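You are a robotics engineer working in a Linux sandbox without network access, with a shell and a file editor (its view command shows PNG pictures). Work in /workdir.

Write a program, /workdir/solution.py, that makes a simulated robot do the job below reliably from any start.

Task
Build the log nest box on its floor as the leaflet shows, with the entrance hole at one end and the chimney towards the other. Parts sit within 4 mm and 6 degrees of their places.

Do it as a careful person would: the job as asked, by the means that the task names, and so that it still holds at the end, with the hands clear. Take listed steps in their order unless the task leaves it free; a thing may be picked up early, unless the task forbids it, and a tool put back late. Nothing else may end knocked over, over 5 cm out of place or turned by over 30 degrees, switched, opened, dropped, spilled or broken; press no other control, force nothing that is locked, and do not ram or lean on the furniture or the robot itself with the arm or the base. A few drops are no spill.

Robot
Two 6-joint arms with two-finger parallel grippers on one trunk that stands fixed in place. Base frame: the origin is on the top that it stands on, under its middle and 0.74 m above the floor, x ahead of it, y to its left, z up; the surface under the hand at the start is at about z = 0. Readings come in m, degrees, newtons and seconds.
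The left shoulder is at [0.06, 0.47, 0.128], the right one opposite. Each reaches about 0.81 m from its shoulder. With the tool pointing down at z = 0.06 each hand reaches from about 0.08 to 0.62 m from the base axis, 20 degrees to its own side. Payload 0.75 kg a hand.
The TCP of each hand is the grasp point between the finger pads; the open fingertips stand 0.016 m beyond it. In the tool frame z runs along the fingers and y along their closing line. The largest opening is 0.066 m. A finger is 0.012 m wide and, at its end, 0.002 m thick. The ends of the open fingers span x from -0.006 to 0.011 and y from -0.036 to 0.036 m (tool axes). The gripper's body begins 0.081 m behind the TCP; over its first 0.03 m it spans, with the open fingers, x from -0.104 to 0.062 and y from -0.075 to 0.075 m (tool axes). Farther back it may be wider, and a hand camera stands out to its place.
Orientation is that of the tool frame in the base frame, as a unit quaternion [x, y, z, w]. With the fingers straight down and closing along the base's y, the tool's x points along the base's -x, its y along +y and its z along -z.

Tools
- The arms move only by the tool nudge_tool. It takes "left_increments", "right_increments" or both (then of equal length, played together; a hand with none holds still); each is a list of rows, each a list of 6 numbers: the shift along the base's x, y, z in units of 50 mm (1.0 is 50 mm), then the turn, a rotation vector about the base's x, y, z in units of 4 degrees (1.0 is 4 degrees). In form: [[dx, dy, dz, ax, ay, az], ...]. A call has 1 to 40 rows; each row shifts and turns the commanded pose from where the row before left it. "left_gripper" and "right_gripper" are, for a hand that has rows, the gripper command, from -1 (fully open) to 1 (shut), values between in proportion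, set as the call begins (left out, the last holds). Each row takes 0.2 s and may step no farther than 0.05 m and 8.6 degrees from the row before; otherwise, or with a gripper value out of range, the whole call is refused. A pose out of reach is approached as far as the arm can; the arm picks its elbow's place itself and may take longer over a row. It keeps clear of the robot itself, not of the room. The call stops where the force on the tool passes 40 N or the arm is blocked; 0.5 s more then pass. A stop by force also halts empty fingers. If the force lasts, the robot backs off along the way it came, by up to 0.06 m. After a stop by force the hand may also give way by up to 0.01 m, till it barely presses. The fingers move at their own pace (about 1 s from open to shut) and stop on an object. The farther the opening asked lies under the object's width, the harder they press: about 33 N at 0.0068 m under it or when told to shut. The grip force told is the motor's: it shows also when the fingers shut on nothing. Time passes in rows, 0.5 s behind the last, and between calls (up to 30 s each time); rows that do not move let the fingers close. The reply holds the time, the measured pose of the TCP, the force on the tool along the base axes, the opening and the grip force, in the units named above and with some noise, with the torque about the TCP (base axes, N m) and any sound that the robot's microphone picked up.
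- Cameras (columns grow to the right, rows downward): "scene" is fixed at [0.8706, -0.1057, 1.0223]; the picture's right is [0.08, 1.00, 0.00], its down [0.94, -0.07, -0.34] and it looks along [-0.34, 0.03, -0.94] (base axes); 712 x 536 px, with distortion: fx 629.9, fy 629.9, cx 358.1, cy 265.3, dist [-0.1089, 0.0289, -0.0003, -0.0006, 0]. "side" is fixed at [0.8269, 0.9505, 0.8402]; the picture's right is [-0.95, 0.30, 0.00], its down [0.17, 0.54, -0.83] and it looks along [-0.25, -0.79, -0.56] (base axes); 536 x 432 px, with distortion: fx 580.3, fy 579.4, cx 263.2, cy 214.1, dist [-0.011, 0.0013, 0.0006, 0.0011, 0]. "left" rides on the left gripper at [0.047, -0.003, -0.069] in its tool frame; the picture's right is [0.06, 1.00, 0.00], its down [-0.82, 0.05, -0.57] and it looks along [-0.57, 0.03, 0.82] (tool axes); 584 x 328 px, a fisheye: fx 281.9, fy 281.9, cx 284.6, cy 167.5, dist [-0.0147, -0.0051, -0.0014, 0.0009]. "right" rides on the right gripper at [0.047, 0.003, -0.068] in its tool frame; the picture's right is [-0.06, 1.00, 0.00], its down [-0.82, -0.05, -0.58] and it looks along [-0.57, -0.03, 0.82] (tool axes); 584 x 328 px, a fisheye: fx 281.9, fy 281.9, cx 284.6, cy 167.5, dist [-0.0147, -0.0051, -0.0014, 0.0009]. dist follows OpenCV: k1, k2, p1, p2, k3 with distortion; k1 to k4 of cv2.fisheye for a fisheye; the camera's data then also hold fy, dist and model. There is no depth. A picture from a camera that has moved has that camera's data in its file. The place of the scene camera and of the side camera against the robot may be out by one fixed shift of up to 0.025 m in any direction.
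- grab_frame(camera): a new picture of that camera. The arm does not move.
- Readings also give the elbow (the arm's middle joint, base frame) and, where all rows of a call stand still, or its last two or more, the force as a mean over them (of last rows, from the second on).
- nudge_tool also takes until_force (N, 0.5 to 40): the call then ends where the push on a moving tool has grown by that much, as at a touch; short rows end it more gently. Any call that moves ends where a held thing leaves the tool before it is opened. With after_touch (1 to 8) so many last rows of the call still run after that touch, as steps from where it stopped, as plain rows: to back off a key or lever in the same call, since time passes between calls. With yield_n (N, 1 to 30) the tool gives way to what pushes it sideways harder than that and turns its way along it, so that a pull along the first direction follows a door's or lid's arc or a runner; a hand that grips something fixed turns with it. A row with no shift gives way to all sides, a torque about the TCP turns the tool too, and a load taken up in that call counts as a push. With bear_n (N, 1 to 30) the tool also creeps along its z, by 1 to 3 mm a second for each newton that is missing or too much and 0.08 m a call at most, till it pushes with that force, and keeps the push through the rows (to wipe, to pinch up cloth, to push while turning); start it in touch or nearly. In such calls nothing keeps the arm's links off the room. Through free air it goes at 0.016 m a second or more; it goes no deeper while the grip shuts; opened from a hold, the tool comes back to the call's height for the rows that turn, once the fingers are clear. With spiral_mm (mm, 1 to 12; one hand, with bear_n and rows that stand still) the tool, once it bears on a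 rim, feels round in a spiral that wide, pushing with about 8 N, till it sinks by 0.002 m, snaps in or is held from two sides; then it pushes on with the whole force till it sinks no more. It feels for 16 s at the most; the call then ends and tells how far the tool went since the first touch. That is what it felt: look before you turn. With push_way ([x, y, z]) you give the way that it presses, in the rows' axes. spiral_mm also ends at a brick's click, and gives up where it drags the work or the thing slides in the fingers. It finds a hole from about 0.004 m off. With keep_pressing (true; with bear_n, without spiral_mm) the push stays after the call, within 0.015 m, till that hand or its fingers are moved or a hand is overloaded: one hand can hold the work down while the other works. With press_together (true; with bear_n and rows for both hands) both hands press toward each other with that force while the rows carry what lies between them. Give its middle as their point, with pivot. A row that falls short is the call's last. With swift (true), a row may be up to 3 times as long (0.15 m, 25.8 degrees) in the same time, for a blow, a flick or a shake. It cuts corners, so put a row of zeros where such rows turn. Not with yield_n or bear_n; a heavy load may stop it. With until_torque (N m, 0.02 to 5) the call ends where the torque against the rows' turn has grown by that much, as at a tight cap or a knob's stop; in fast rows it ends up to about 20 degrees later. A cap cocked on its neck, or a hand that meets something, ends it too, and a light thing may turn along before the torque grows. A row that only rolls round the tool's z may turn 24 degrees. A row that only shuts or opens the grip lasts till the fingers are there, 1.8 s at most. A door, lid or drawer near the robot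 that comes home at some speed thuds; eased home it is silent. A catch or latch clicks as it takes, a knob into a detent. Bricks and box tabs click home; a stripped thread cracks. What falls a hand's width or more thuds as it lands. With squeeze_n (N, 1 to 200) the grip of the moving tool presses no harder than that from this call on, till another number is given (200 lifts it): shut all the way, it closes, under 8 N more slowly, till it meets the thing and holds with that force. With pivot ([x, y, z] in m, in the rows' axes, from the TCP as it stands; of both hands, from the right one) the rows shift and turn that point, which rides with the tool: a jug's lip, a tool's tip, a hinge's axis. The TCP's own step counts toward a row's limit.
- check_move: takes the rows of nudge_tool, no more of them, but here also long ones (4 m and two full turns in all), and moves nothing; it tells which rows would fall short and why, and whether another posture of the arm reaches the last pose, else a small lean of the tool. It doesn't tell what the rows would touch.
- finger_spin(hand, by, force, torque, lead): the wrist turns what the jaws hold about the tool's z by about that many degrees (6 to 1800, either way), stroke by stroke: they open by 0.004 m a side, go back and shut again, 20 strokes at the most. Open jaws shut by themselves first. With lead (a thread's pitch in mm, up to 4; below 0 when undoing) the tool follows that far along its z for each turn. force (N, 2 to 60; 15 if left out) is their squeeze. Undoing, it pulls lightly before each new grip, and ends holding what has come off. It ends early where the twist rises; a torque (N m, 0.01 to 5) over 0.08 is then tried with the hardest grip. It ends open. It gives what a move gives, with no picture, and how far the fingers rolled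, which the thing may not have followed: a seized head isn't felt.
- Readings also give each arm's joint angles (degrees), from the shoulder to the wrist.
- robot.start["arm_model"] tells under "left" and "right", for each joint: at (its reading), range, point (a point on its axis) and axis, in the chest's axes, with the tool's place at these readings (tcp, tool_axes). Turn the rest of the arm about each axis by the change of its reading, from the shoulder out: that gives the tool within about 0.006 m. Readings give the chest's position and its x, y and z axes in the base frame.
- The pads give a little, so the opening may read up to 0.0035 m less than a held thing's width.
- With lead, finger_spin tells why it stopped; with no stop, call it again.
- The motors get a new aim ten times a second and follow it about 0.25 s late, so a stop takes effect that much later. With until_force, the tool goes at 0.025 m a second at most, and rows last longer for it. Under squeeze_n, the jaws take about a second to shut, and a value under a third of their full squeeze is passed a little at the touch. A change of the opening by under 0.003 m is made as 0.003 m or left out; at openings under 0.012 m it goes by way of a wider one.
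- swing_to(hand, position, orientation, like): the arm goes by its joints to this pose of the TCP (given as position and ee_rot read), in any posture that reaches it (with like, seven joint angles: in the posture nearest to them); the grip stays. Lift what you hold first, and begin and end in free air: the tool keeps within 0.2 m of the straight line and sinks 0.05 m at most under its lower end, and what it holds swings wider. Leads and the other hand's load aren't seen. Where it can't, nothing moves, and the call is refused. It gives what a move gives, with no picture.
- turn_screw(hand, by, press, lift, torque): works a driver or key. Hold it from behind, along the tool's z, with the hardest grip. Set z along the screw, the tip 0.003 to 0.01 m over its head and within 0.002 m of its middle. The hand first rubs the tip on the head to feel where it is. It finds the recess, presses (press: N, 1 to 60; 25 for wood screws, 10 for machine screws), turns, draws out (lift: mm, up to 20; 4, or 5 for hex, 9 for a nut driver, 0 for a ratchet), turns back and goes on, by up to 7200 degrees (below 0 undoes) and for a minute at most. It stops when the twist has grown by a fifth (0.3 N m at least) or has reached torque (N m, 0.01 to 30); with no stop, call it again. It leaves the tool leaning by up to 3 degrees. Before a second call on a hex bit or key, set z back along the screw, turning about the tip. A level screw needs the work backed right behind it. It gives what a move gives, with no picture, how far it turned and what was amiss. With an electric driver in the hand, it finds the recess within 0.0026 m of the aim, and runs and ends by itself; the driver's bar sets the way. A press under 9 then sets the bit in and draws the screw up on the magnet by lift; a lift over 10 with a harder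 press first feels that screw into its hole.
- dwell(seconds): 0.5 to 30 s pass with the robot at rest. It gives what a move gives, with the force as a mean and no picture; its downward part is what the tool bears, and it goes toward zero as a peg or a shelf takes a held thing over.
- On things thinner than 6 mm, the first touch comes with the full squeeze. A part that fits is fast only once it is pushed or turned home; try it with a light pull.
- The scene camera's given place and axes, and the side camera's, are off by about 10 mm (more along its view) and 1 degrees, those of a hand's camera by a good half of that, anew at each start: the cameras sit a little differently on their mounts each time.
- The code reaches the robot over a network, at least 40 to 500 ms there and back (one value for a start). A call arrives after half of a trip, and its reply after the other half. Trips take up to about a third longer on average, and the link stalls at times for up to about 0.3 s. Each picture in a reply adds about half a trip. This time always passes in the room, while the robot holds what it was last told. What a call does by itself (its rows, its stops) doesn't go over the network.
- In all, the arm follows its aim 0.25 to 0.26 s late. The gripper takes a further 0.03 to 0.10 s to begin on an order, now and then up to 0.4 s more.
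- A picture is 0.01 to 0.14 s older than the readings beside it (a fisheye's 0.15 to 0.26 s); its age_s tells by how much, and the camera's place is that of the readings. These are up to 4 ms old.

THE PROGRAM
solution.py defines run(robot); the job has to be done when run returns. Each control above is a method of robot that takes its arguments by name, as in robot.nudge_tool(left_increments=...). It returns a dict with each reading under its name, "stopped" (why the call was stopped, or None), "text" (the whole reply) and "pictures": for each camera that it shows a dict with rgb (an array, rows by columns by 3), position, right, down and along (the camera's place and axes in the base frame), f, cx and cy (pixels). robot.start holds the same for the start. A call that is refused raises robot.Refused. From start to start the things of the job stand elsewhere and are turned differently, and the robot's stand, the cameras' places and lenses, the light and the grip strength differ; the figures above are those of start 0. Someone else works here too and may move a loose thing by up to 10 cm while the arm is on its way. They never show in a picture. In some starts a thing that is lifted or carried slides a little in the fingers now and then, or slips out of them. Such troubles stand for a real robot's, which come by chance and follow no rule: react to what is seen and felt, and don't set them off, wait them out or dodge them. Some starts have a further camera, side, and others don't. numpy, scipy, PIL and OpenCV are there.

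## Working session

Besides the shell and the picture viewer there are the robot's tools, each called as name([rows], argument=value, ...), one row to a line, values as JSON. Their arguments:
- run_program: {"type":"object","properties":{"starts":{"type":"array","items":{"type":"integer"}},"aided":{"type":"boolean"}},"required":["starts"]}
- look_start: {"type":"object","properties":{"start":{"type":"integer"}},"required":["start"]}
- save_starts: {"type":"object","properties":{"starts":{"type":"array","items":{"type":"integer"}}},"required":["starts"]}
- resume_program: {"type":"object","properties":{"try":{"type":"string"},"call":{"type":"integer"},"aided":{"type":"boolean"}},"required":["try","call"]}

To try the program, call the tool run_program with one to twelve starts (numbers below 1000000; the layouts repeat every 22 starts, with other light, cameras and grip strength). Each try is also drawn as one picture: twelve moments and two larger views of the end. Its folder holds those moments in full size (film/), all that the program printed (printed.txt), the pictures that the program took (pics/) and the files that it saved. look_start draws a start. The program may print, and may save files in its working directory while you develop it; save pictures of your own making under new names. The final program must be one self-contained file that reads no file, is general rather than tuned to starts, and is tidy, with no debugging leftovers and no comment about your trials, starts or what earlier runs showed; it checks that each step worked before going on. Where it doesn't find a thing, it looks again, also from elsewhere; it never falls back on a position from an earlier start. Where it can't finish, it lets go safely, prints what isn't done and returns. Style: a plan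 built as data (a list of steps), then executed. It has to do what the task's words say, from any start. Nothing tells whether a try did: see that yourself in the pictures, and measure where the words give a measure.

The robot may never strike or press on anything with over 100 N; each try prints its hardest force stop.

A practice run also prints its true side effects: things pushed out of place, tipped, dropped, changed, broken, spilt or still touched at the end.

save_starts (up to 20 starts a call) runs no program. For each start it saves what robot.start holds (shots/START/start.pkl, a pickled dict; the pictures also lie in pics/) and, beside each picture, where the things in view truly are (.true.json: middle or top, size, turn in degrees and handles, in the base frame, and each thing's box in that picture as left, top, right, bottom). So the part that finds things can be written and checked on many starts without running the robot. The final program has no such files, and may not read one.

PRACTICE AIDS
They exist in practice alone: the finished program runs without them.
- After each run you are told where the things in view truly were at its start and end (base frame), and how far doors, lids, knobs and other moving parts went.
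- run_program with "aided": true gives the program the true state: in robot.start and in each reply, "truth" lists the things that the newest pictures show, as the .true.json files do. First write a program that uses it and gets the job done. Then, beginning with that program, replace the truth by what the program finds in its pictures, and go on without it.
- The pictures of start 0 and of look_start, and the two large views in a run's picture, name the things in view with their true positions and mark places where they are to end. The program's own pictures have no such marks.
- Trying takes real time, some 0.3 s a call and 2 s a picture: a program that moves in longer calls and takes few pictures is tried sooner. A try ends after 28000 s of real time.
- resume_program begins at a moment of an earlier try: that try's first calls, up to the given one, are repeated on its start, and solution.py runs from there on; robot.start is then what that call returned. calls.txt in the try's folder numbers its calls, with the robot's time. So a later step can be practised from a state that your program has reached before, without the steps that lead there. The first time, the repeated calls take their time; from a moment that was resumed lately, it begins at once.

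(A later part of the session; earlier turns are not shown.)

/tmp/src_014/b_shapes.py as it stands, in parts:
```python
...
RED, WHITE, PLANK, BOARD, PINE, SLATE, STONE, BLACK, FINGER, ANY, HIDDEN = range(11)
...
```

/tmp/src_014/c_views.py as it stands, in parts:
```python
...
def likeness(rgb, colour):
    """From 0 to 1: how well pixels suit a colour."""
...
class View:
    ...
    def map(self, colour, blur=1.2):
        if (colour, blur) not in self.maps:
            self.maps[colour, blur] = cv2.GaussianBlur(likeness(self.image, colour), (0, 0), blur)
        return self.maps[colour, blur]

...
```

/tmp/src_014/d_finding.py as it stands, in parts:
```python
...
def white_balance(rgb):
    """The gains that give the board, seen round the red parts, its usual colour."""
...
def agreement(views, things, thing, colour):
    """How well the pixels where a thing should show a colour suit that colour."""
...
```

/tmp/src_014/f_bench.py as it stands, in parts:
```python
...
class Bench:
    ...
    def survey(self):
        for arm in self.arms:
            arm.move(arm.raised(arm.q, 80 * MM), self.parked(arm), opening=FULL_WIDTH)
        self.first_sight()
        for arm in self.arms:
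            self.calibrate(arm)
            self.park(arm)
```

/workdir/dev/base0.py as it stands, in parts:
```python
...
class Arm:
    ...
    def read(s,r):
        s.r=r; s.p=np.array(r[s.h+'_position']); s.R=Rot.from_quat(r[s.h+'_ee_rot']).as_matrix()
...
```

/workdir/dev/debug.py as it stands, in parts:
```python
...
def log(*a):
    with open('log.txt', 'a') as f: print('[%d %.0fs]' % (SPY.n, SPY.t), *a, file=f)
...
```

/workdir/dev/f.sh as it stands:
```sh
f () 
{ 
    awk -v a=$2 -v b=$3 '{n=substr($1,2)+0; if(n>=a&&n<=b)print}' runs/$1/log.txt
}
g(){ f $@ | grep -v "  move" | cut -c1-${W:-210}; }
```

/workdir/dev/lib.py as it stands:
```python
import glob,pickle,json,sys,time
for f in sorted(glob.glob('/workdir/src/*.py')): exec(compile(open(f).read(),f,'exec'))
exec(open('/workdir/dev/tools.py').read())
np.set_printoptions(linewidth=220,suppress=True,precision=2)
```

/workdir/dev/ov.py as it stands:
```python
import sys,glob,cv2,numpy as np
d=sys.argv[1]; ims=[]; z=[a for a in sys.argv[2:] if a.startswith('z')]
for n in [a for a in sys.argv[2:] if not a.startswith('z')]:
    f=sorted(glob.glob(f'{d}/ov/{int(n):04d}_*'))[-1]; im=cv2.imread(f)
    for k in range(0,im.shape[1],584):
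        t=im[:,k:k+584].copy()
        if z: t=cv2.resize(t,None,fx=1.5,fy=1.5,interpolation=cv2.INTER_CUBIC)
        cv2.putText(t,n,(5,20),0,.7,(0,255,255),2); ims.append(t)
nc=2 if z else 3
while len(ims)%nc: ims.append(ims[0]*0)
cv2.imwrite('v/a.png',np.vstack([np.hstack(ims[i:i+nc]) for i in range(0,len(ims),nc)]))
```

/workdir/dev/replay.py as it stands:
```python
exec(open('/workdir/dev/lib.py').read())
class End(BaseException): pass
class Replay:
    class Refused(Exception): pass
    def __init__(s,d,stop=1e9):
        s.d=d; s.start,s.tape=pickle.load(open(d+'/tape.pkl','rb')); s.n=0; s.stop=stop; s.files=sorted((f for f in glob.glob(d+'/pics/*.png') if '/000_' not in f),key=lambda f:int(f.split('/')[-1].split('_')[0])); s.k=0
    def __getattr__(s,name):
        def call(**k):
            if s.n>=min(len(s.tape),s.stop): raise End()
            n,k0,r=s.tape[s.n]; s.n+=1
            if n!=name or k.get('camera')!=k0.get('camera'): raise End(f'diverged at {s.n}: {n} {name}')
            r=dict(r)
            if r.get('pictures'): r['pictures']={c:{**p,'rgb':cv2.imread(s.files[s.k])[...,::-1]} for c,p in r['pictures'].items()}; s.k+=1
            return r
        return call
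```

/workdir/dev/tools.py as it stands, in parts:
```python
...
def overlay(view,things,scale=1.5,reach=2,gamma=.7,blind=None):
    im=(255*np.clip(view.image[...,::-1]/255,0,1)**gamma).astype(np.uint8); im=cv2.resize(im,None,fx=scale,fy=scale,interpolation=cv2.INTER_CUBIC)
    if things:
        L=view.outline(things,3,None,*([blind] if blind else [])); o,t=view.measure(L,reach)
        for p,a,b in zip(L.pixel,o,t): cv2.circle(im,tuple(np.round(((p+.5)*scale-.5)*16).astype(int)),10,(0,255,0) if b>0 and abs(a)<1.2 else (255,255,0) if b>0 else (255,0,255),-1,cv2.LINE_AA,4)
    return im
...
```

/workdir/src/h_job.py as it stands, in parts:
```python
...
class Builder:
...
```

```bash
cd /workdir && . dev/f.sh; W=330 g 014_start6 486 506 | cut -c1-330; python3 dev/ov.py runs/014_start6 506 525 549 577 597
```

```text
[486 770s] glance scene
[486 770s] misfit entrance gable [-2.   0.2 -0.6] dz 0.8
[486 770s] === STEP 9 ridge pole [  0.    0.  157.5]
[486 770s] > take left ridge pole  
[488 782s] look  l 176/215 d[-0.2  0.9 -3.3 -0.  -0.1 -0.1] floor 14/24 MOVED log [-0.8  3.  -0.2 -0.1  0.   0.7] MOVED log [-0.8  2.9 -0.2 -0.1  0.   0.7] MOVED entrance gable [-0.8  3.  -0.2 -0.1  0.   0.7] 0.3s
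[490 783s] look  l 163/179 d[-0.1  0.3 -0.9 -0.1  0.  -0. ] floor 23/26 0.1s
[493 788s]   opening l 0.0 -> 14.9
[494 790s] STOPPED stopped in row 7 (left hand): the held thing left the tool; the commanded pose is now the measured one time: 790.4
[494 790s] TROUBLE the left arm was stopped: stopped in row 7 (left hand): the held thing left the tool; the commanded pose is now the measured one
[494 790s] > recover
[495 792s] > lose ridge pole
[496 794s]   opening l 25.0 -> 25.1
[496 794s] > park left 
[497 802s] > park right 
[499 807s] glance scene NEW ridge pole [419.3 117.   23.7]
[499 807s] > peer 
[501 813s] look  l 312/383 d[-0.4 -0.1  0.6 -0.2  0.   0.3] floor 36/39 MOVED board [-4.5  3.1 -1.9  0.8  1.4 -2.9] MOVED floor [ 2.2 -3.6  0.   0.   0.  -0.4] MOVED roof [-2.7  2.4  0.  -0.  -0.   0.6] MOVED log [ 2.3 -3.4  0.1  0.   0.  -0.6] MOVED log [ 2.7 -2.9  0.2  0.   0.  -0.6] MOVED log [ 2.3 -3.3  0.1  0.   0.  -0.6] M
[501 813s] misfit entrance gable [-2.4  0.8 -0.4] dz -0.0
[501 813s] === STEP 9 ridge pole [  0.    0.  157.5]
[501 813s] > take left ridge pole  
[503 821s] look  l 182/217 d[-0.4 -0.5  1.2  0.  -0.2 -0. ] floor 28/31 0.3s
[506 824s] look  l 215/267 d[ 0.8  0.5 -1.4 -0.1 -0.3 -0.1] floor 41/41 MOVED floor [ 21.6 -33.5  -0.   -0.    0.   -1.9] MOVED log [ 19.7 -33.6   0.    0.    0.   -1.9] MOVED log [ 21.6 -31.7   0.    0.    0.   -1.9] MOVED log [ 19.8 -33.5   0.    0.    0.   -1.9] MOVED log [ 21.7 -31.5   0.1   0.    0.   -2. ] MOVED log [ 23.4
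```

View /workdir/v/a.png

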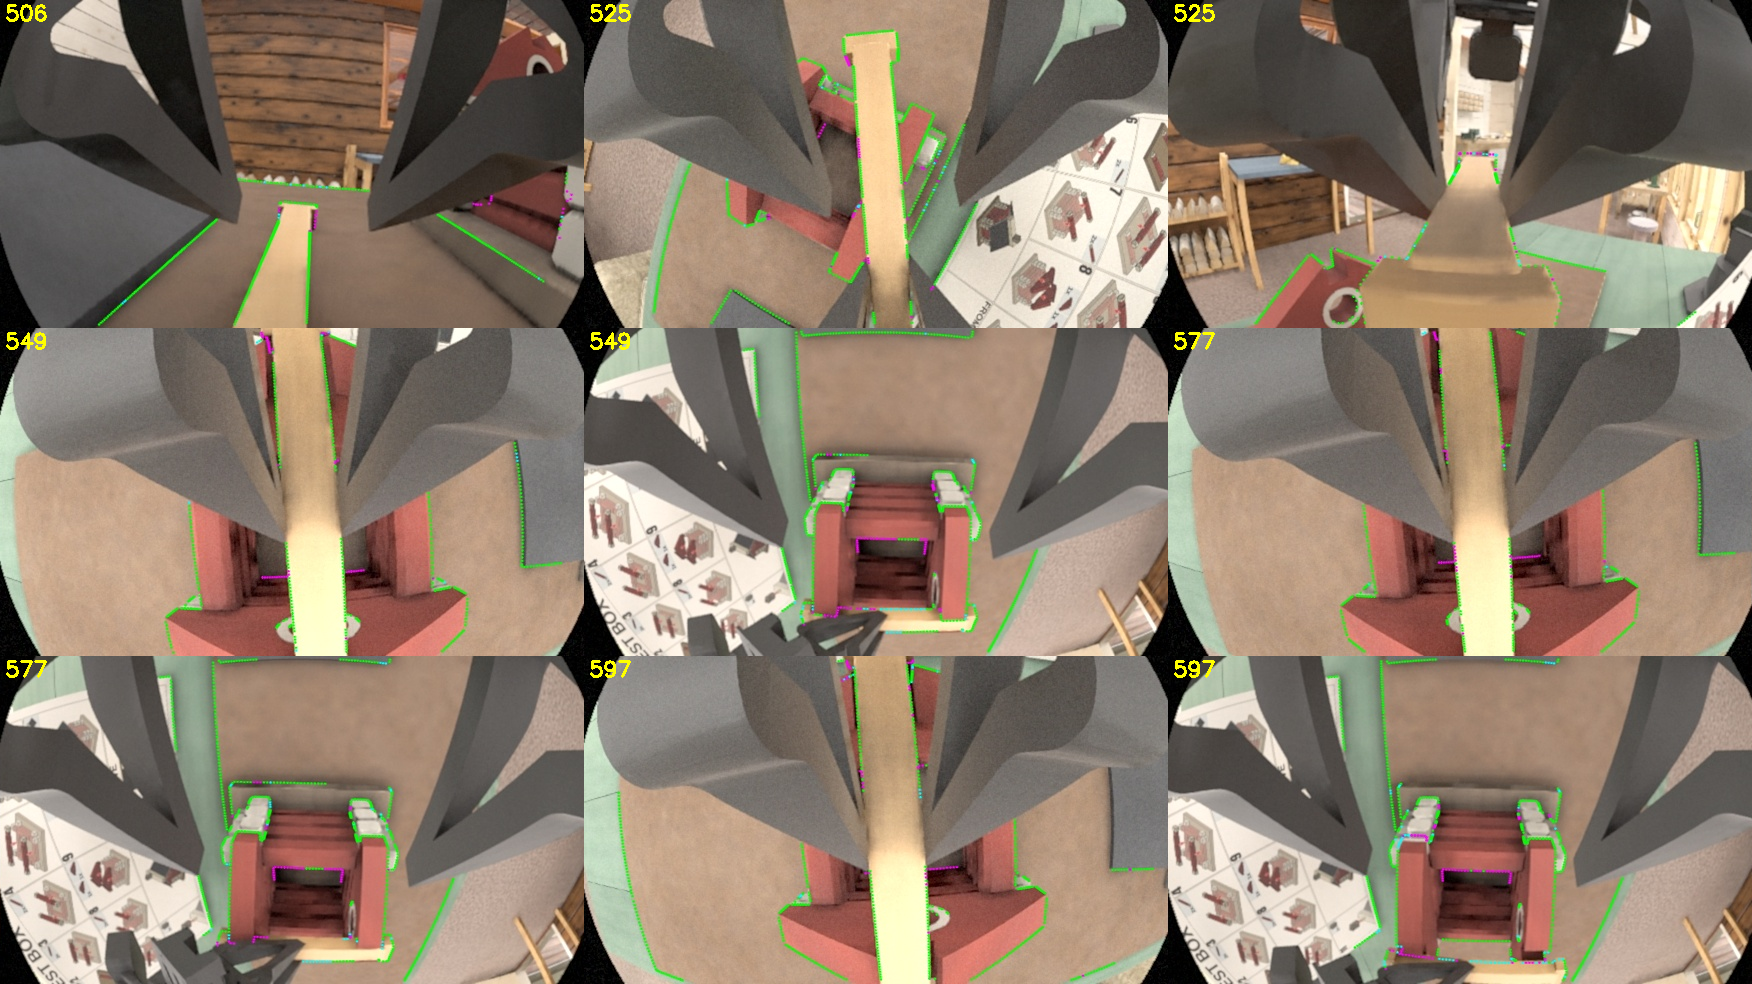

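```bash
cd /workdir && ls runs/014_start6/pics | tail -30 | head -30 | tr '\n' ' '; python3 - <<'EOF'
import cv2,glob,numpy as np
fs=sorted(glob.glob('/workdir/runs/014_start6/ov/0577*'))+sorted(glob.glob('/workdir/runs/014_start6/ov/0549*'))
ims=[cv2.resize(cv2.imread(f)[200:328,584+150:584+430],None,fx=5,fy=5,interpolation=cv2.INTER_CUBIC) for f in fs]
cv2.imwrite('/workdir/v/a.png',np.vstack(ims))
EOF
```

```text
618_left.json 618_left.png 638_right.json 638_right.png 639_left.json 639_left.png 642_scene.json 642_scene.png 643_scene.json 643_scene.png 644_scene.json 644_scene.png 645_scene.json 645_scene.png 646_scene.json 646_scene.png 647_scene.json 647_scene.png 648_scene.json 648_scene.png 649_scene.json 649_scene.png 650_scene.json 650_scene.png 651_scene.json 651_scene.png 652_scene.json 652_scene.png 654_scene.json 654_scene.png 
```

View /workdir/v/a.png

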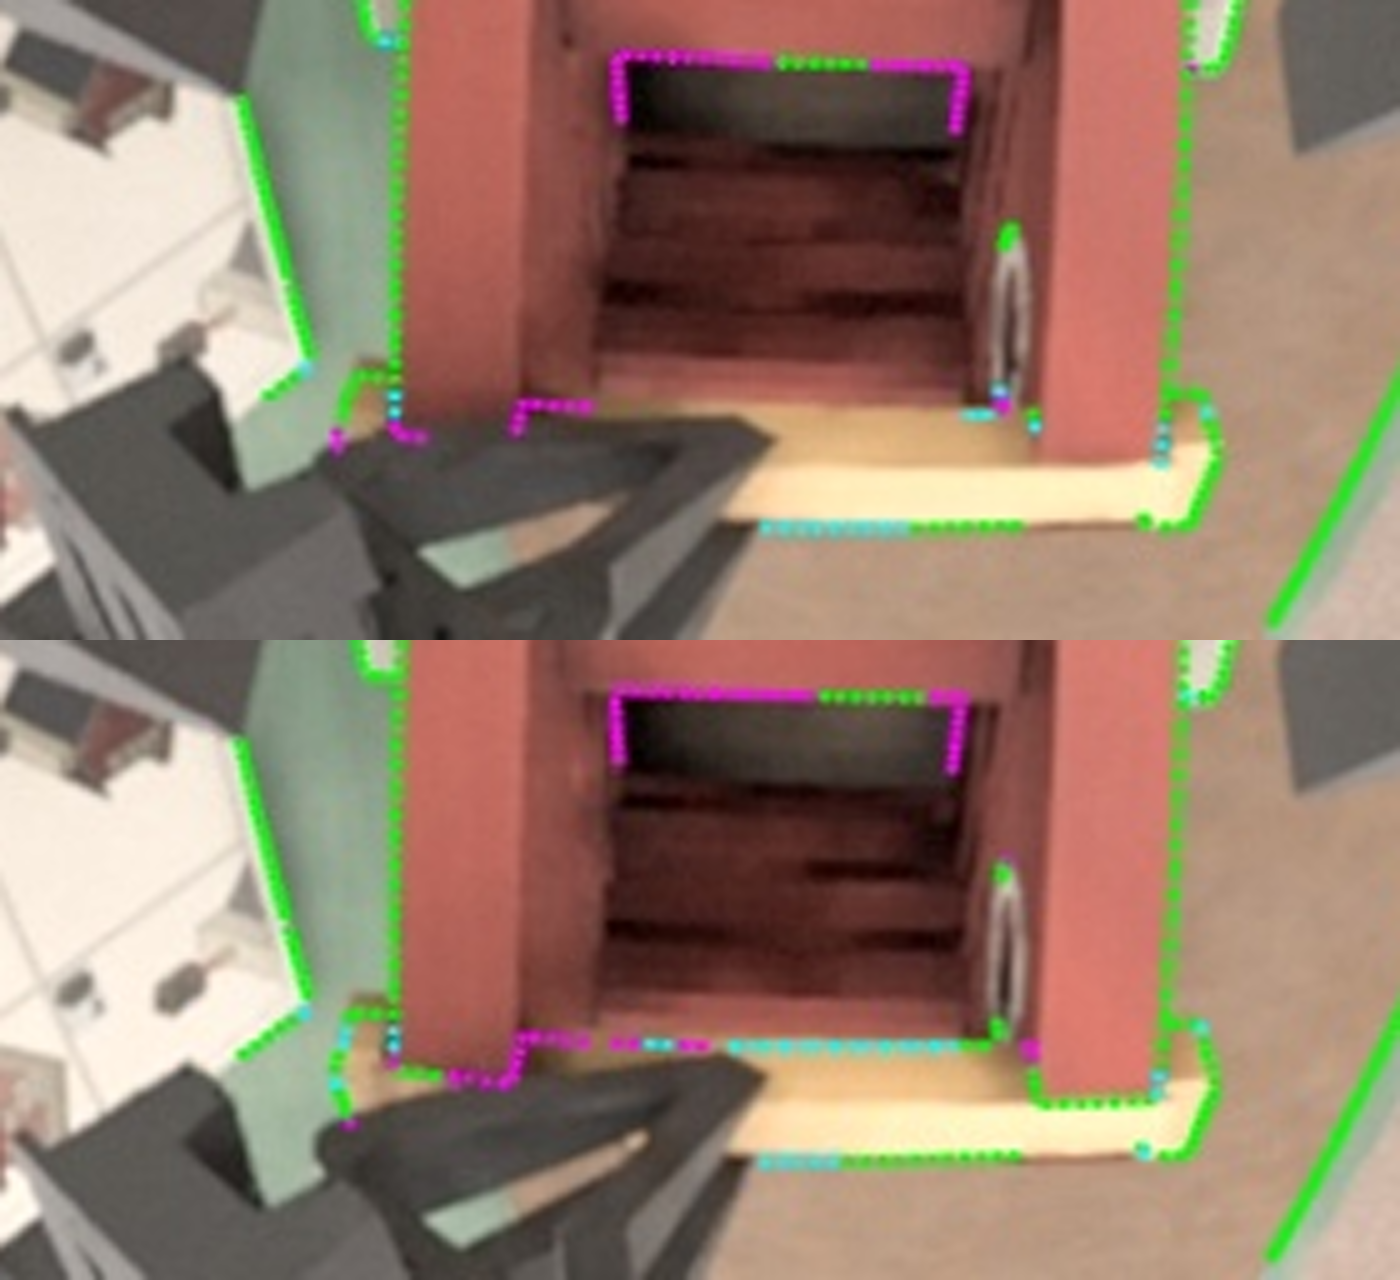

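```bash
cd /workdir && . dev/f.sh; n=$(grep "STEP 9" runs/014_start14/log.txt | head -1 | cut -c2-4); W=170 g 014_start14 $n 674 | head -90
```

```text
[502 827s] glance scene
[502 827s] === STEP 9 ridge pole [  0.    0.  157.5]
[502 827s] > take left ridge pole  
[504 835s] look  l 20/34 d[ 0.4  0.   0.2  0.  -0.  -0. ] floor 0/0 0.1s
[506 837s] look  l 27/60 d[ 0.4 -0.   0.3  0.  -0.   0. ] floor 0/0 0.1s
[508 841s]   opening l 0.0 -> 0.0
[509 843s]   opening l 27.0 -> 26.9
[509 843s] TROUBLE the fingers missed the ridge pole
[509 843s] > recover
[510 844s]   opening l 36.9 -> 36.4
[511 846s] > park left 
[512 851s] > park right 
[514 857s] glance scene
[514 857s] === STEP 9 ridge pole [  0.    0.  157.5]
[514 857s] > take left ridge pole  
[516 862s] look  l 11/49 d[-0.   0.5  0.5  0.1 -0.   0. ] floor 0/0 POOR ridge pole 11/49 w0.27 0.1s
[517 862s] glance scene
[517 862s] > lose ridge pole
[517 862s] TROUBLE the ridge pole is not where it was
[517 862s] > recover
[518 865s]   opening l 36.9 -> 36.7
[518 865s] > park left 
[519 869s] > park right 
[520 869s] glance scene NEW ridge pole [437.5 116.8  23.7]
[520 869s] > peer 
[522 875s] look  l 389/456 d[ 0.1 -1.3 -0.3 -0.2  0.  -0. ] floor 8/10 0.2s
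[522 875s] === STEP 9 ridge pole [  0.    0.  157.5]
[522 875s] > take left ridge pole  
[524 887s] look  l 136/161 d[ 0.  -1.2 -0.4 -0.1  0.  -0.1] floor 0/0 0.4s
[526 890s] look  l 178/205 d[-0.8  0.4 -3.2 -0.1  0.1  0. ] floor 0/0 0.2s
[528 894s]   opening l 0.0 -> 15.0
[530 896s] look  l 128/170 d[ 0.2 -0.3  0.5 -0.1 -0.1  0. ] load 71/101 g[ 0.7 -0.4 -0.2  0.3  0.6 -0. ] floor 0/0 0.3s
[533 908s] look  l 318/368 d[ 0.3  0.5  0.5  0.2 -0.1 -0.1] load 83/100 g[-0.4 -0.3  0.5  0.6 -1.4 -0.2] floor 19/22 MOVED leaflet [-0.2 -3.   0.  -0.   0.  -0.2] MOVED p
[533 908s] > take right ridge pole  
[537 919s] look  r 365/398 d[-0.   0.9 -0.2  0.1  0.  -0.1] l 318/395 d[ 0.1 -0.7  0.   0.   0.  -0. ] load 171/211 g[-3.4  0.2  1.1  1.5  1.7  0.4] floor 55/67 1.0s
[540 923s] look  r 402/434 d[-0.2 -0.   0.   0.  -0.1  0. ] l 320/395 d[ 0.3 -0.2  0.3  0.1  0.  -0.1] load 195/232 g[-1.   0.2  1.6  1.3 -2.   1. ] floor 40/49 1.1s
[543 930s]   opening r 0.0 -> 15.3
[544 933s]   opening l 36.0 -> 35.7
[545 935s] > park left 
[547 940s] look  r 374/408 d[ 0.2 -0.2  0.2  0.  -0.  -0.1] load 89/102 g[ 2.4  0.3 -2.6  1.   2.   0.4] floor 8/8 0.7s
[547 940s] > set_in right ridge pole 
[547 940s] > watch right  
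[551 950s] look  r 371/410 d[-0.3  0.6 -0.7 -0.   0.1  0.1] load 118/158 g[-1.8 -0.5  1.9  0.8 -2.1  0.1] l 325/421 d[ 0.2  0.3  0.5 -0.   0.2 -0.1] floor 30/38 1.0s
[555 955s] look  r 317/353 d[ 0.1 -0.   0.1  0.   0.  -0. ] load 107/153 g[-0.   0.1 -1.2  0.5 -1.1  0.5] l 280/402 d[-0.   0.4  0.1 -0.   0.1  0. ] floor 13/20 POOR log 
[558 959s] look  r 312/369 d[-0.   0.1  0.1 -0.  -0.  -0. ] load 90/157 g[ 0.2  0.1  0.3  0.1 -0.6  0.4] l 287/383 d[ 0.2  0.1  0.  -0.   0.1  0. ] floor 12/19 1.1s
[559 964s] LOWER ridge pole [-0.1  3.9 12.3 -0.1  2.7 12.6] -> [-1.5 -1.   5.1 -1.5  0.   5.6]
[561 964s] look  r 282/345 d[-0.  -0.1  0.1 -0.  -0.  -0.1] load 86/141 g[ 0.1 -0.3 -0.6  0.6  1.2  0.1] l 287/376 d[ 0.1  0.1 -0.1 -0.   0.   0. ] floor 14/19 1.2s
[561 964s] misfit ridge pole [-1.8 -0.8  6. ] dz 2.1
[562 967s] RUB ridge pole 1 [0. 0.] sank 7.6
[564 967s] look  r 280/322 d[ 0.   0.1  0.2 -0.   0.  -0. ] load 98/133 g[ 0.2  0.1 -0.3  0.2  0.5  0.4] l 273/372 d[ 0.1  0.   0.1 -0.   0.   0. ] floor 12/17 1.3s
[564 967s] misfit ridge pole [-0.9  0.7 -1. ] dz 1.1
[565 972s] LOWER ridge pole [-0.8  0.7  8.6 -0.8  0.7  7.5] -> [-0.1  0.7  3.6 -0.1  0.7  3.4]
[567 972s] look  r 281/322 d[ 0.1  0.2 -0.1  0.   0.  -0. ] load 93/117 g[-0.7 -0.  -0.3  0.3 -1.2  0.3] l 257/333 d[-0.  -0.1  0.2 -0.1  0.   0. ] floor 14/17 1.2s
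[567 972s] misfit ridge pole [-0.   0.4  3.5] dz -2.0
[584 997s] RUB ridge pole 17 None sank 0.2
[587 999s] look  r 322/361 d[-0.1  0.2 -0.2  0.  -0.  -0. ] load 106/154 g[ 0.3 -0.1  0.7 -0.  -1.4  0.2] l 285/383 d[ 0.1  0.1  0.1 -0.   0.   0. ] floor 12/18 POOR log 
[589 1006s] LOWER ridge pole [ 0.3  1.5 16.4  0.3  1.5 14.3] -> [ 0.4 -0.6  0.3  0.4 -0.1  0. ]
[591 1006s] look  r 303/351 d[ 0.   0.2  0.  -0.1 -0.  -0.1] load 96/141 g[-0.3  0.1 -0.2 -0.2 -2.3  0.3] l 266/359 d[ 0.1 -0.1  0.1 -0.   0.   0. ] floor 13/18 POOR log 
[591 1006s] misfit ridge pole [ 0.2 -0.6  0.2] dz -4.0
[592 1010s] LOWER ridge pole [ 0.2 -0.3  7.1  0.2 -0.8 11.2] -> [ 0.  -0.5  1.6 -0.  -0.3  5.9]
[594 1010s] look  r 296/334 d[-0.   0.3 -0.2 -0.   0.  -0. ] load 96/115 g[-0.2  0.  -0.3  0.1  0.7  0.2] l 249/323 d[ 0.1 -0.1  0.1 -0.   0.   0. ] floor 12/17 POOR log 
[594 1010s] misfit ridge pole [-0.3 -0.6  3.9] dz -2.7
[611 1035s] RUB ridge pole 17 None sank 0.4
[614 1038s] look  r 364/401 d[-0.1 -0.   0.2 -0.1 -0.  -0. ] load 103/140 g[ 0.5 -0.1  0.6  0.6 -0.8  0.1] l 322/393 d[ 0.1  0.  -0.   0.   0.1  0. ] floor 12/18 POOR log
[617 1041s] look  r 360/402 d[ 0.  -0.2 -0.   0.1  0.1  0. ] load 102/151 g[-0.  -0.2  0.   0.3  0.1  0.1] l 301/384 d[ 0.   0.2 -0.  -0.   0.  -0. ] floor 13/18 1.2s
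[619 1048s] LOWER ridge pole [ 2.   2.9 14.9  1.9  2.8 11.7] -> [-1.  -1.5  0.1 -1.  -0.8 -2.7]
[621 1048s] look  r 341/400 d[-0.1  0.2  0.  -0.1 -0.  -0. ] load 91/137 g[ 0.2 -0.  -0.   0.1  0.1  0.1] l 280/350 d[ 0.1 -0.1  0.1 -0.   0.   0. ] floor 16/19 1.2s
[621 1048s] misfit ridge pole [-1.6 -1.3 -1.2] dz 3.1
[622 1052s] LOWER ridge pole [-1.6 -1.6  9.4 -1.6 -1.1  6.3] -> [-0.5 -0.8  4.9 -0.5 -0.4  3.1]
[624 1052s] look  r 339/386 d[ 0.1 -0.  -0.  -0.   0.  -0. ] load 97/121 g[-0.9 -0.   0.2  0.2 -1.5  0.1] l 258/323 d[-0.   0.   0.2 -0.   0.   0. ] floor 15/19 POOR log 
[624 1052s] misfit ridge pole [-0.7 -0.7  3.4] dz -1.0
[641 1078s] RUB ridge pole 17 None sank 0.6
[644 1080s] look  r 388/439 d[-0.1  0.1  0.1 -0.1  0.1 -0. ] load 126/169 g[ 0.   0.1  0.3 -0.  -1.5  0.2] l 307/383 d[0.1 0.  0.2 0.  0.  0. ] floor 14/18 POOR log 4/16 
[645 1085s] LOWER ridge pole [ 0.   3.5 13.8  0.   3.2 14.1] -> [-1.3 -1.4 -2.1 -1.3 -1.2 -0.2]
[647 1085s] look  r 364/423 d[ 0.1  0.1  0.1 -0.  -0.  -0. ] load 101/148 g[ 0.1 -0.1 -0.5  0.2 -0.2  0.1] l 272/343 d[ 0.  -0.   0.1 -0.   0.   0. ] floor 13/19 POOR log
[647 1085s] misfit ridge pole [-1.5 -1.5 -0.8] dz -2.3
[648 1089s] LOWER ridge pole [-1.4 -1.7  7.  -1.4 -1.3  9.3] -> [-0.7 -1.4  1.6 -0.8 -0.6  4.9]
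[650 1089s] look  r 364/401 d[-0.1  0.  -0.  -0.   0.  -0. ] load 110/127 g[-0.2  0.1 -0.2 -0.   0.7  0.2] l 256/312 d[ 0.  -0.   0.1  0.   0.   0. ] floor 14/19 POOR log
[650 1089s] misfit ridge pole [-1.  -1.1  3.5] dz -1.9
[667 1114s] RUB ridge pole 17 None sank 0.2
[668 1116s] TROUBLE the ridge pole does not go down into its place
[668 1116s] > recover
[669 1118s] > park left 
[671 1124s] glance scene
[671 1124s] misfit entrance gable [ 2.2  0.2 -0.6] dz 0.0
[671 1124s] misfit plain gable [ 3.4 -0.3  1.3] dz 0.2
[671 1124s] === STEP 8 plain gable [56.  0. 90.]
[671 1124s] > put_down right
[671 1124s] TROUBLE there is no room to put the ridge pole down
[671 1124s] > recover
```

```bash
cd /workdir && python3 dev/ov.py runs/014_start14 504 506 516 522 524 567 && . dev/f.sh && f 014_start14 502 510 | cut -c1-150
```

```text
[502 827s] glance scene
[502 827s] === STEP 9 ridge pole [  0.    0.  157.5]
[502 827s] > take left ridge pole  
[503 835s]   move l 1 [ 53.8  62.8 -59.9   3.3  10.1  84.5] err [-0.17 -0.14  0.61  0.39  0.4  -0.56]
[504 835s] look  l 20/34 d[ 0.4  0.   0.2  0.  -0.  -0. ] floor 0/0 0.1s
[505 837s]   move l 1 [ 0.   2.4  0.  -0.  -0.7  0.2] err [-0.02  0.1  -0.06 -0.01 -0.22  0.34]
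[506 837s] look  l 27/60 d[ 0.4 -0.   0.3  0.  -0.   0. ] floor 0/0 0.1s
[507 840s]   move l 2 [ 0.   2.2  0.   0.1  0.6 -0.4] err [ 0.04 -0.08  0.11 -0.03  0.19  0.11]
[508 841s]   opening l 0.0 -> 0.0
[509 843s]   opening l 27.0 -> 26.9
[509 843s] TROUBLE the fingers missed the ridge pole
[509 843s] > recover
[510 844s]   opening l 36.9 -> 36.4
```

View /workdir/v/a.png

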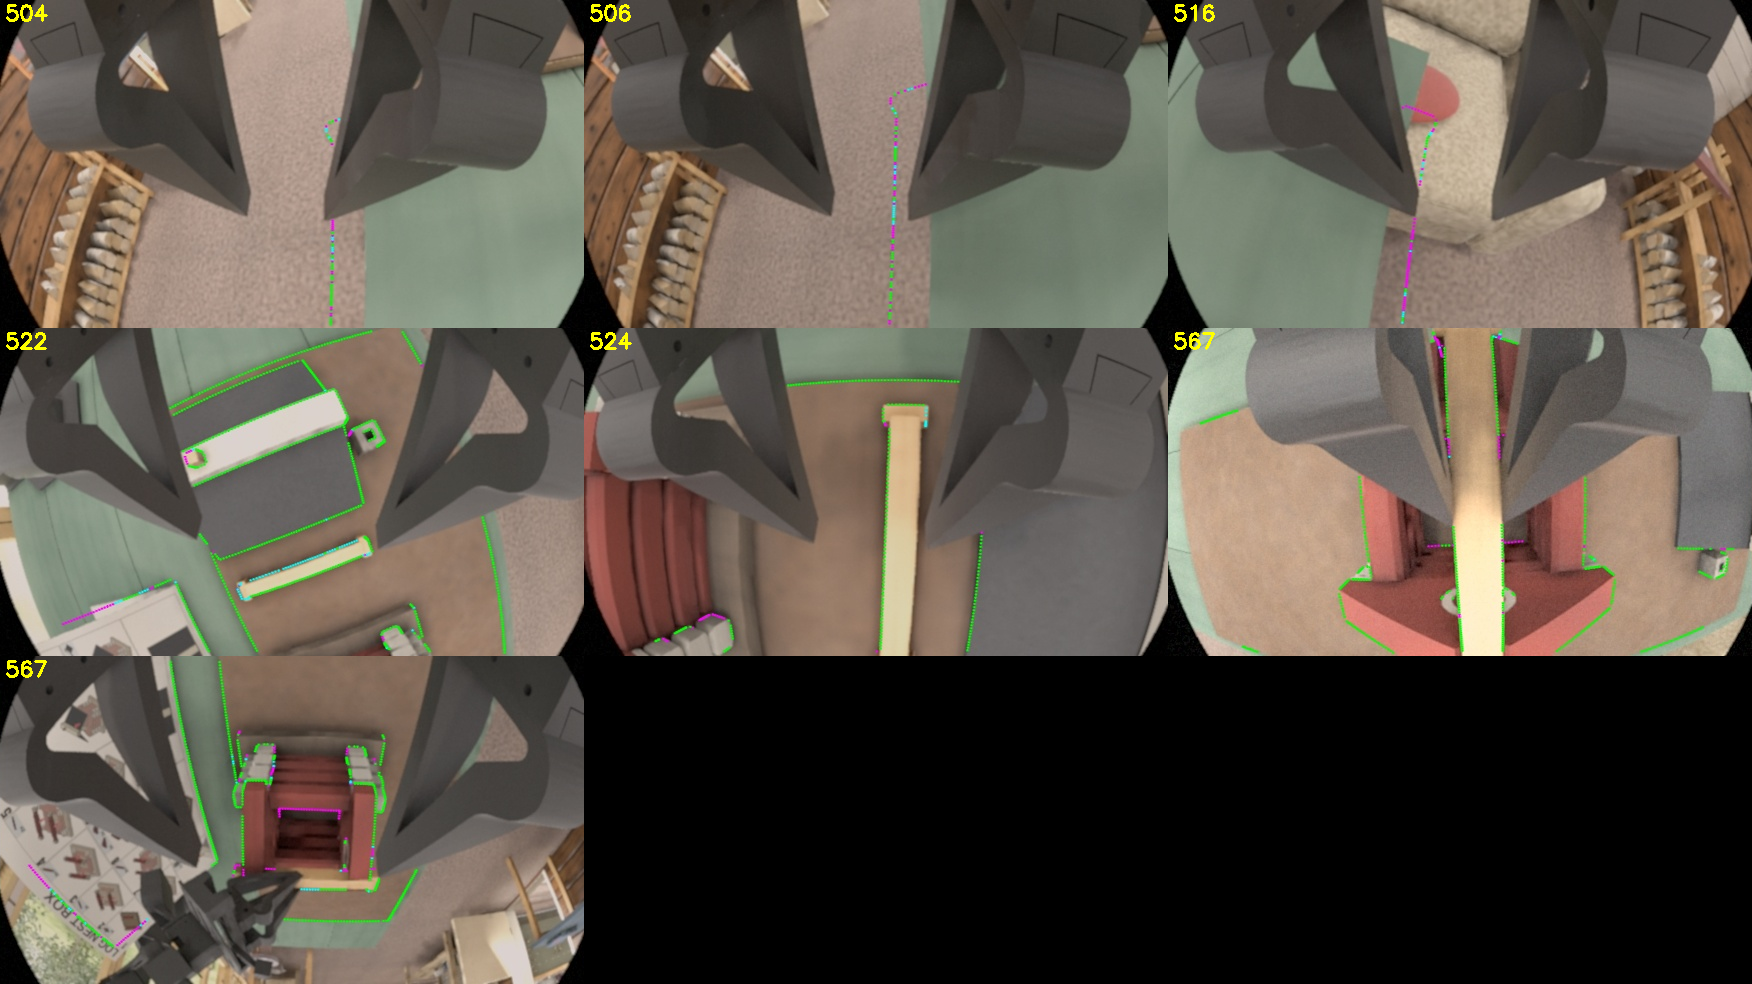

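```bash
cd /workdir && cat > dev/y2.py <<'EOF'
exec(open('/workdir/dev/replay.py').read())
d=sys.argv[1]; r=Replay(d); B=Builder(r); b=B.bench
_refine=refine
def refine(views,known,thing,board):
    s=_refine(views,known,thing,board)
    if thing.kind==sys.argv[2]: print(thing.T[:3,3],'share %.2f'%s.share,s.found,s.expected,'agree %.2f'%agreement(views,known+[thing],thing,PINE))
    return s
_s=sightings
def sightings(view,known,kind,*a):
    for s,T in _s(view,known,kind,*a):
        if kind==sys.argv[2]: print('  cand %.2f'%s,T[:2,3])
        yield s,T
fv=b.fixed_view; V=[]
b.fixed_view=lambda c:(V.append(fv(c)),V[-1])[1]
def stop(arm): raise End()
b.calibrate=stop
try: b.survey()
except End: pass
cv2.imwrite('v/a.png',overlay(V[0],b.things,2))
EOF
OMP_NUM_THREADS=1 python3 dev/y2.py runs/014_start14 "ridge pole"
```

```text
  cand 0.24 [0.73 0.45]
[0.72 0.46 0.01] share 0.80 12 13 agree 0.26
  cand 0.22 [0.75 0.45]
[0.75 0.46 0.01] share 0.50 8 14 agree 0.33
  cand 0.22 [0.79 0.43]
[0.79 0.44 0.01] share 0.43 6 12 agree 0.36
  cand 0.21 [0.75 0.43]
[0.76 0.45 0.01] share 0.44 7 14 agree 0.32
  cand 0.21 [0.74 0.47]
  cand 0.20 [0.77 0.45]
[0.76 0.47 0.01] share 0.59 10 15 agree 0.34
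  cand 0.20 [ 0.44 -0.5 ]
```

View /workdir/v/a.png

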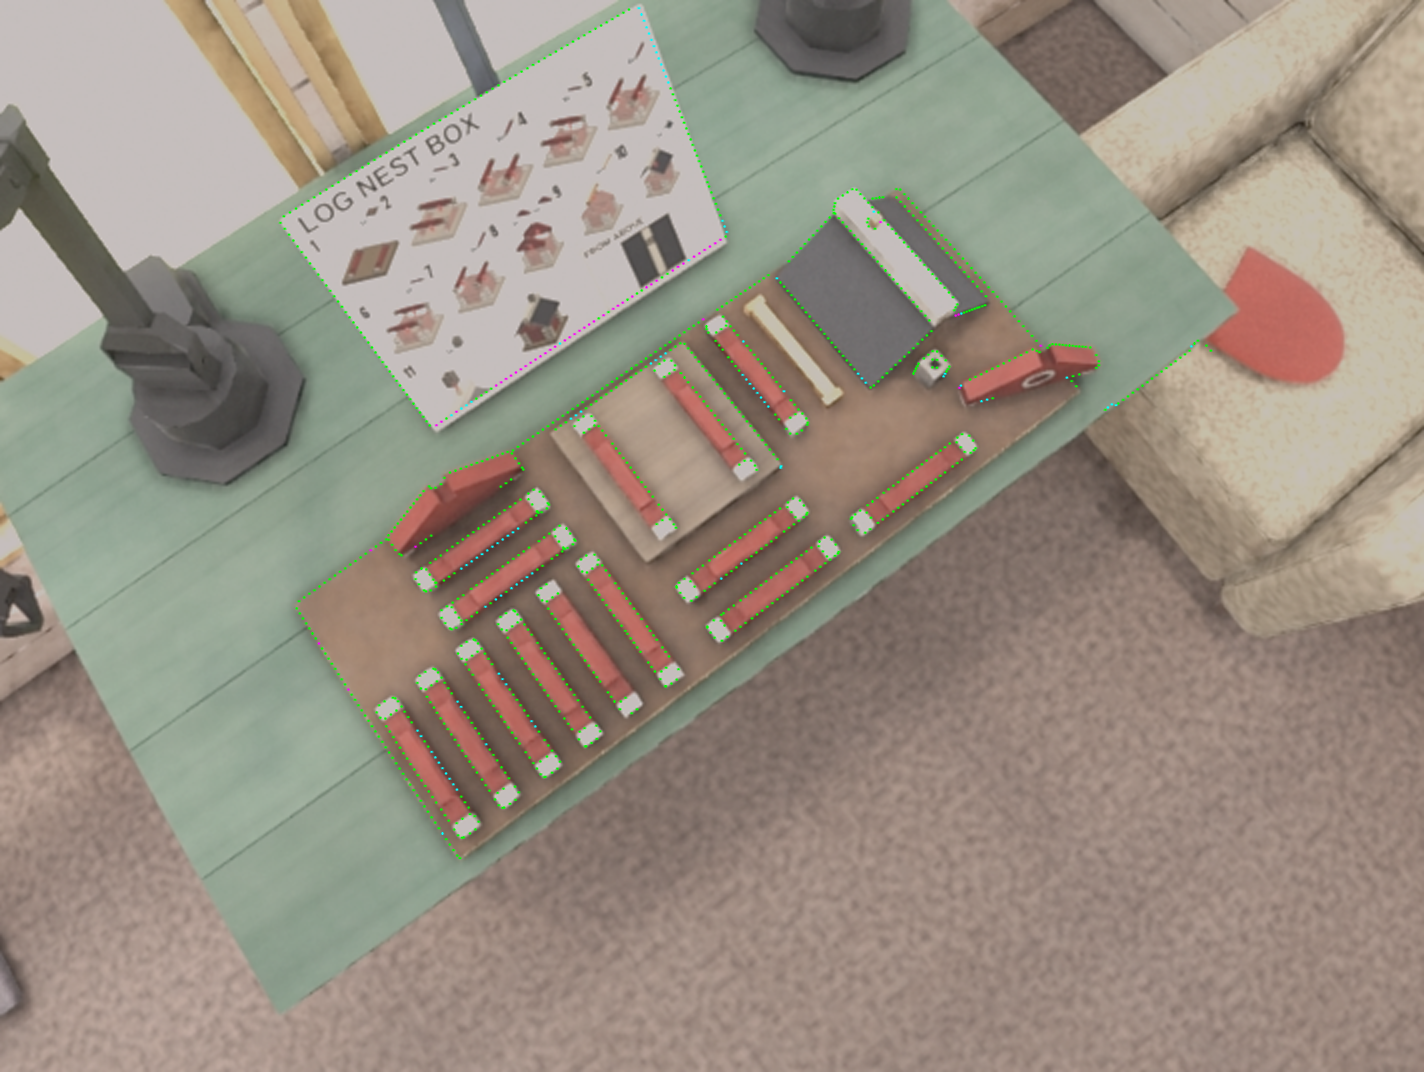

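```bash
cd /workdir && cat > dev/y3.py <<'EOF'
exec(open('/workdir/dev/lib.py').read())
np.set_printoptions(precision=2)
for d in sorted(glob.glob('shots/*'),key=lambda s:int(s.split('/')[1])):
    st=pickle.load(open(d+'/start.pkl','rb')); p=st['pictures']['scene']; rgb=p['rgb']; bal=white_balance(rgb)
    tr=json.load(open(d+'/pics/000_scene.true.json'))['things']
    t=[t for t in tr if t['name']=='ridge pole']
    if not t: continue
    l,tp,r,b=map(int,t[0]['box']); c=rgb[tp:b,l:r].reshape(-1,3).astype(float)
    v=c*bal; m=(v[:,1]>130)&(v[:,2]<.92*v[:,1])
    if m.sum()<10: continue
    x=np.median(c[m],0); y=np.log(x*bal+4)
    print(d[6:],bal,x,'%.2f %.2f'%(y[0]-y[1],y[2]-y[1]),'like %.2f'%likeness(np.float32(c[m]*bal),PINE).mean(), 'white %.2f %.2f'%(np.log(bal[0]/bal[1]),np.log(bal[2]/bal[1])))
EOF
OMP_NUM_THREADS=1 python3 dev/y3.py
```

```text
0 [1.18 1.1  1.03] [224. 193. 145.] 0.22 -0.34 like 0.87 white 0.07 -0.06
1 [0.99 0.94 0.9 ] [251. 217. 166.] 0.19 -0.31 like 0.90 white 0.05 -0.05
2 [1.31 1.26 1.2 ] [199. 167. 123.] 0.22 -0.35 like 0.81 white 0.04 -0.05
3 [0.9  0.9  0.89] [248. 200. 148.] 0.21 -0.31 like 0.87 white -0.00 -0.02
4 [0.87 0.87 0.87] [254.  211.5 153. ] 0.19 -0.31 like 0.70 white 0.01 0.01
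5 [0.88 0.85 0.84] [249. 236. 184.] 0.09 -0.25 like 0.54 white 0.04 -0.01
6 [1.07 1.04 1.03] [227. 192. 141.] 0.19 -0.32 like 0.88 white 0.03 -0.02
7 [1.1  1.12 1.18] [228. 180. 121.] 0.22 -0.34 like 0.87 white -0.01 0.05
8 [1.03 1.05 1.08] [212.  177.5 129. ] 0.15 -0.29 like 0.80 white -0.02 0.02
9 [0.96 0.9  0.84] [254. 226. 171.] 0.18 -0.33 like 0.87 white 0.07 -0.06
10 [1.11 1.08 1.05] [227. 184. 132.] 0.24 -0.35 like 0.79 white 0.03 -0.02
11 [0.79 0.72 0.65] [255. 255. 230.] 0.09 -0.20 like 0.37 white 0.09 -0.10
12 [0.87 0.91 0.95] [239. 193. 138.] 0.17 -0.28 like 0.68 white -0.04 0.05
13 [0.93 0.93 0.93] [239.  210.  156.5] 0.12 -0.29 like 0.71 white -0.00 -0.00
14 [0.7  0.67 0.65] [255. 255. 208.] 0.05 -0.22 like 0.32 white 0.05 -0.02
15 [0.86 0.86 0.88] [242. 216. 160.] 0.12 -0.27 like 0.62 white 0.00 0.02
16 [1.07 1.15 1.21] [215. 169. 118.] 0.17 -0.30 like 0.82 white -0.07 0.05
17 [0.91 0.87 0.84] [250. 226. 174.] 0.14 -0.29 like 0.80 white 0.04 -0.04
18 [0.8  0.79 0.82] [253. 228. 168.] 0.11 -0.27 like 0.61 white 0.01 0.03
19 [0.88 0.93 0.99] [239.  191.  133.5] 0.17 -0.28 like 0.73 white -0.05 0.07
20 [0.85 0.89 0.94] [255. 206. 144.] 0.17 -0.29 like 0.69 white -0.04 0.06
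21 [0.95 0.93 0.97] [239.  197.  137.5] 0.21 -0.31 like 0.87 white 0.02 0.04
22 [0.81 0.84 0.96] [255. 213. 144.] 0.14 -0.26 like 0.62 white -0.04 0.13
23 [0.87 0.88 0.89] [243. 224. 172.] 0.07 -0.24 like 0.47 white -0.00 0.01
24 [0.96 0.99 1.03] [244. 193. 135.] 0.20 -0.31 like 0.84 white -0.03 0.04
25 [0.94 0.96 1.03] [250. 201. 136.] 0.19 -0.31 like 0.85 white -0.02 0.07
26 [0.89 0.87 0.82] [255. 231. 175.] 0.12 -0.33 like 0.67 white 0.03 -0.06
27 [0.79 0.78 0.77] [255. 245. 197.] 0.05 -0.23 like 0.34 white 0.01 -0.01
28 [0.97 0.96 0.96] [243. 200. 144.] 0.20 -0.31 like 0.91 white 0.01 0.01
29 [1.09 1.07 1.06] [235. 191. 139.] 0.22 -0.32 like 0.82 white 0.01 -0.01
30 [0.95 0.92 0.92] [253. 221. 164.] 0.16 -0.29 like 0.81 white 0.03 -0.00
31 [0.96 0.92 0.91] [236. 221. 169.] 0.11 -0.28 like 0.62 white 0.04 -0.01
32 [0.99 0.96 0.97] [252. 212. 151.] 0.20 -0.32 like 0.85 white 0.03 0.01
33 [0.95 0.93 0.96] [246. 210. 152.] 0.18 -0.28 like 0.81 white 0.02 0.03
34 [0.82 0.79 0.77] [255. 245. 181.] 0.08 -0.31 like 0.56 white 0.04 -0.02
35 [0.9  0.96 0.97] [254. 198. 141.] 0.18 -0.32 like 0.83 white -0.07 0.01
36 [0.89 0.87 0.87] [246. 216. 162.] 0.15 -0.28 like 0.77 white 0.02 -0.00
37 [1.04 0.95 0.9 ] [239. 228. 176.] 0.14 -0.30 like 0.76 white 0.09 -0.05
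38 [0.79 0.82 0.87] [255. 230. 167.] 0.07 -0.26 like 0.43 white -0.03 0.06
39 [1.07 1.02 1.06] [211. 188. 135.] 0.17 -0.28 like 0.82 white 0.05 0.04
```

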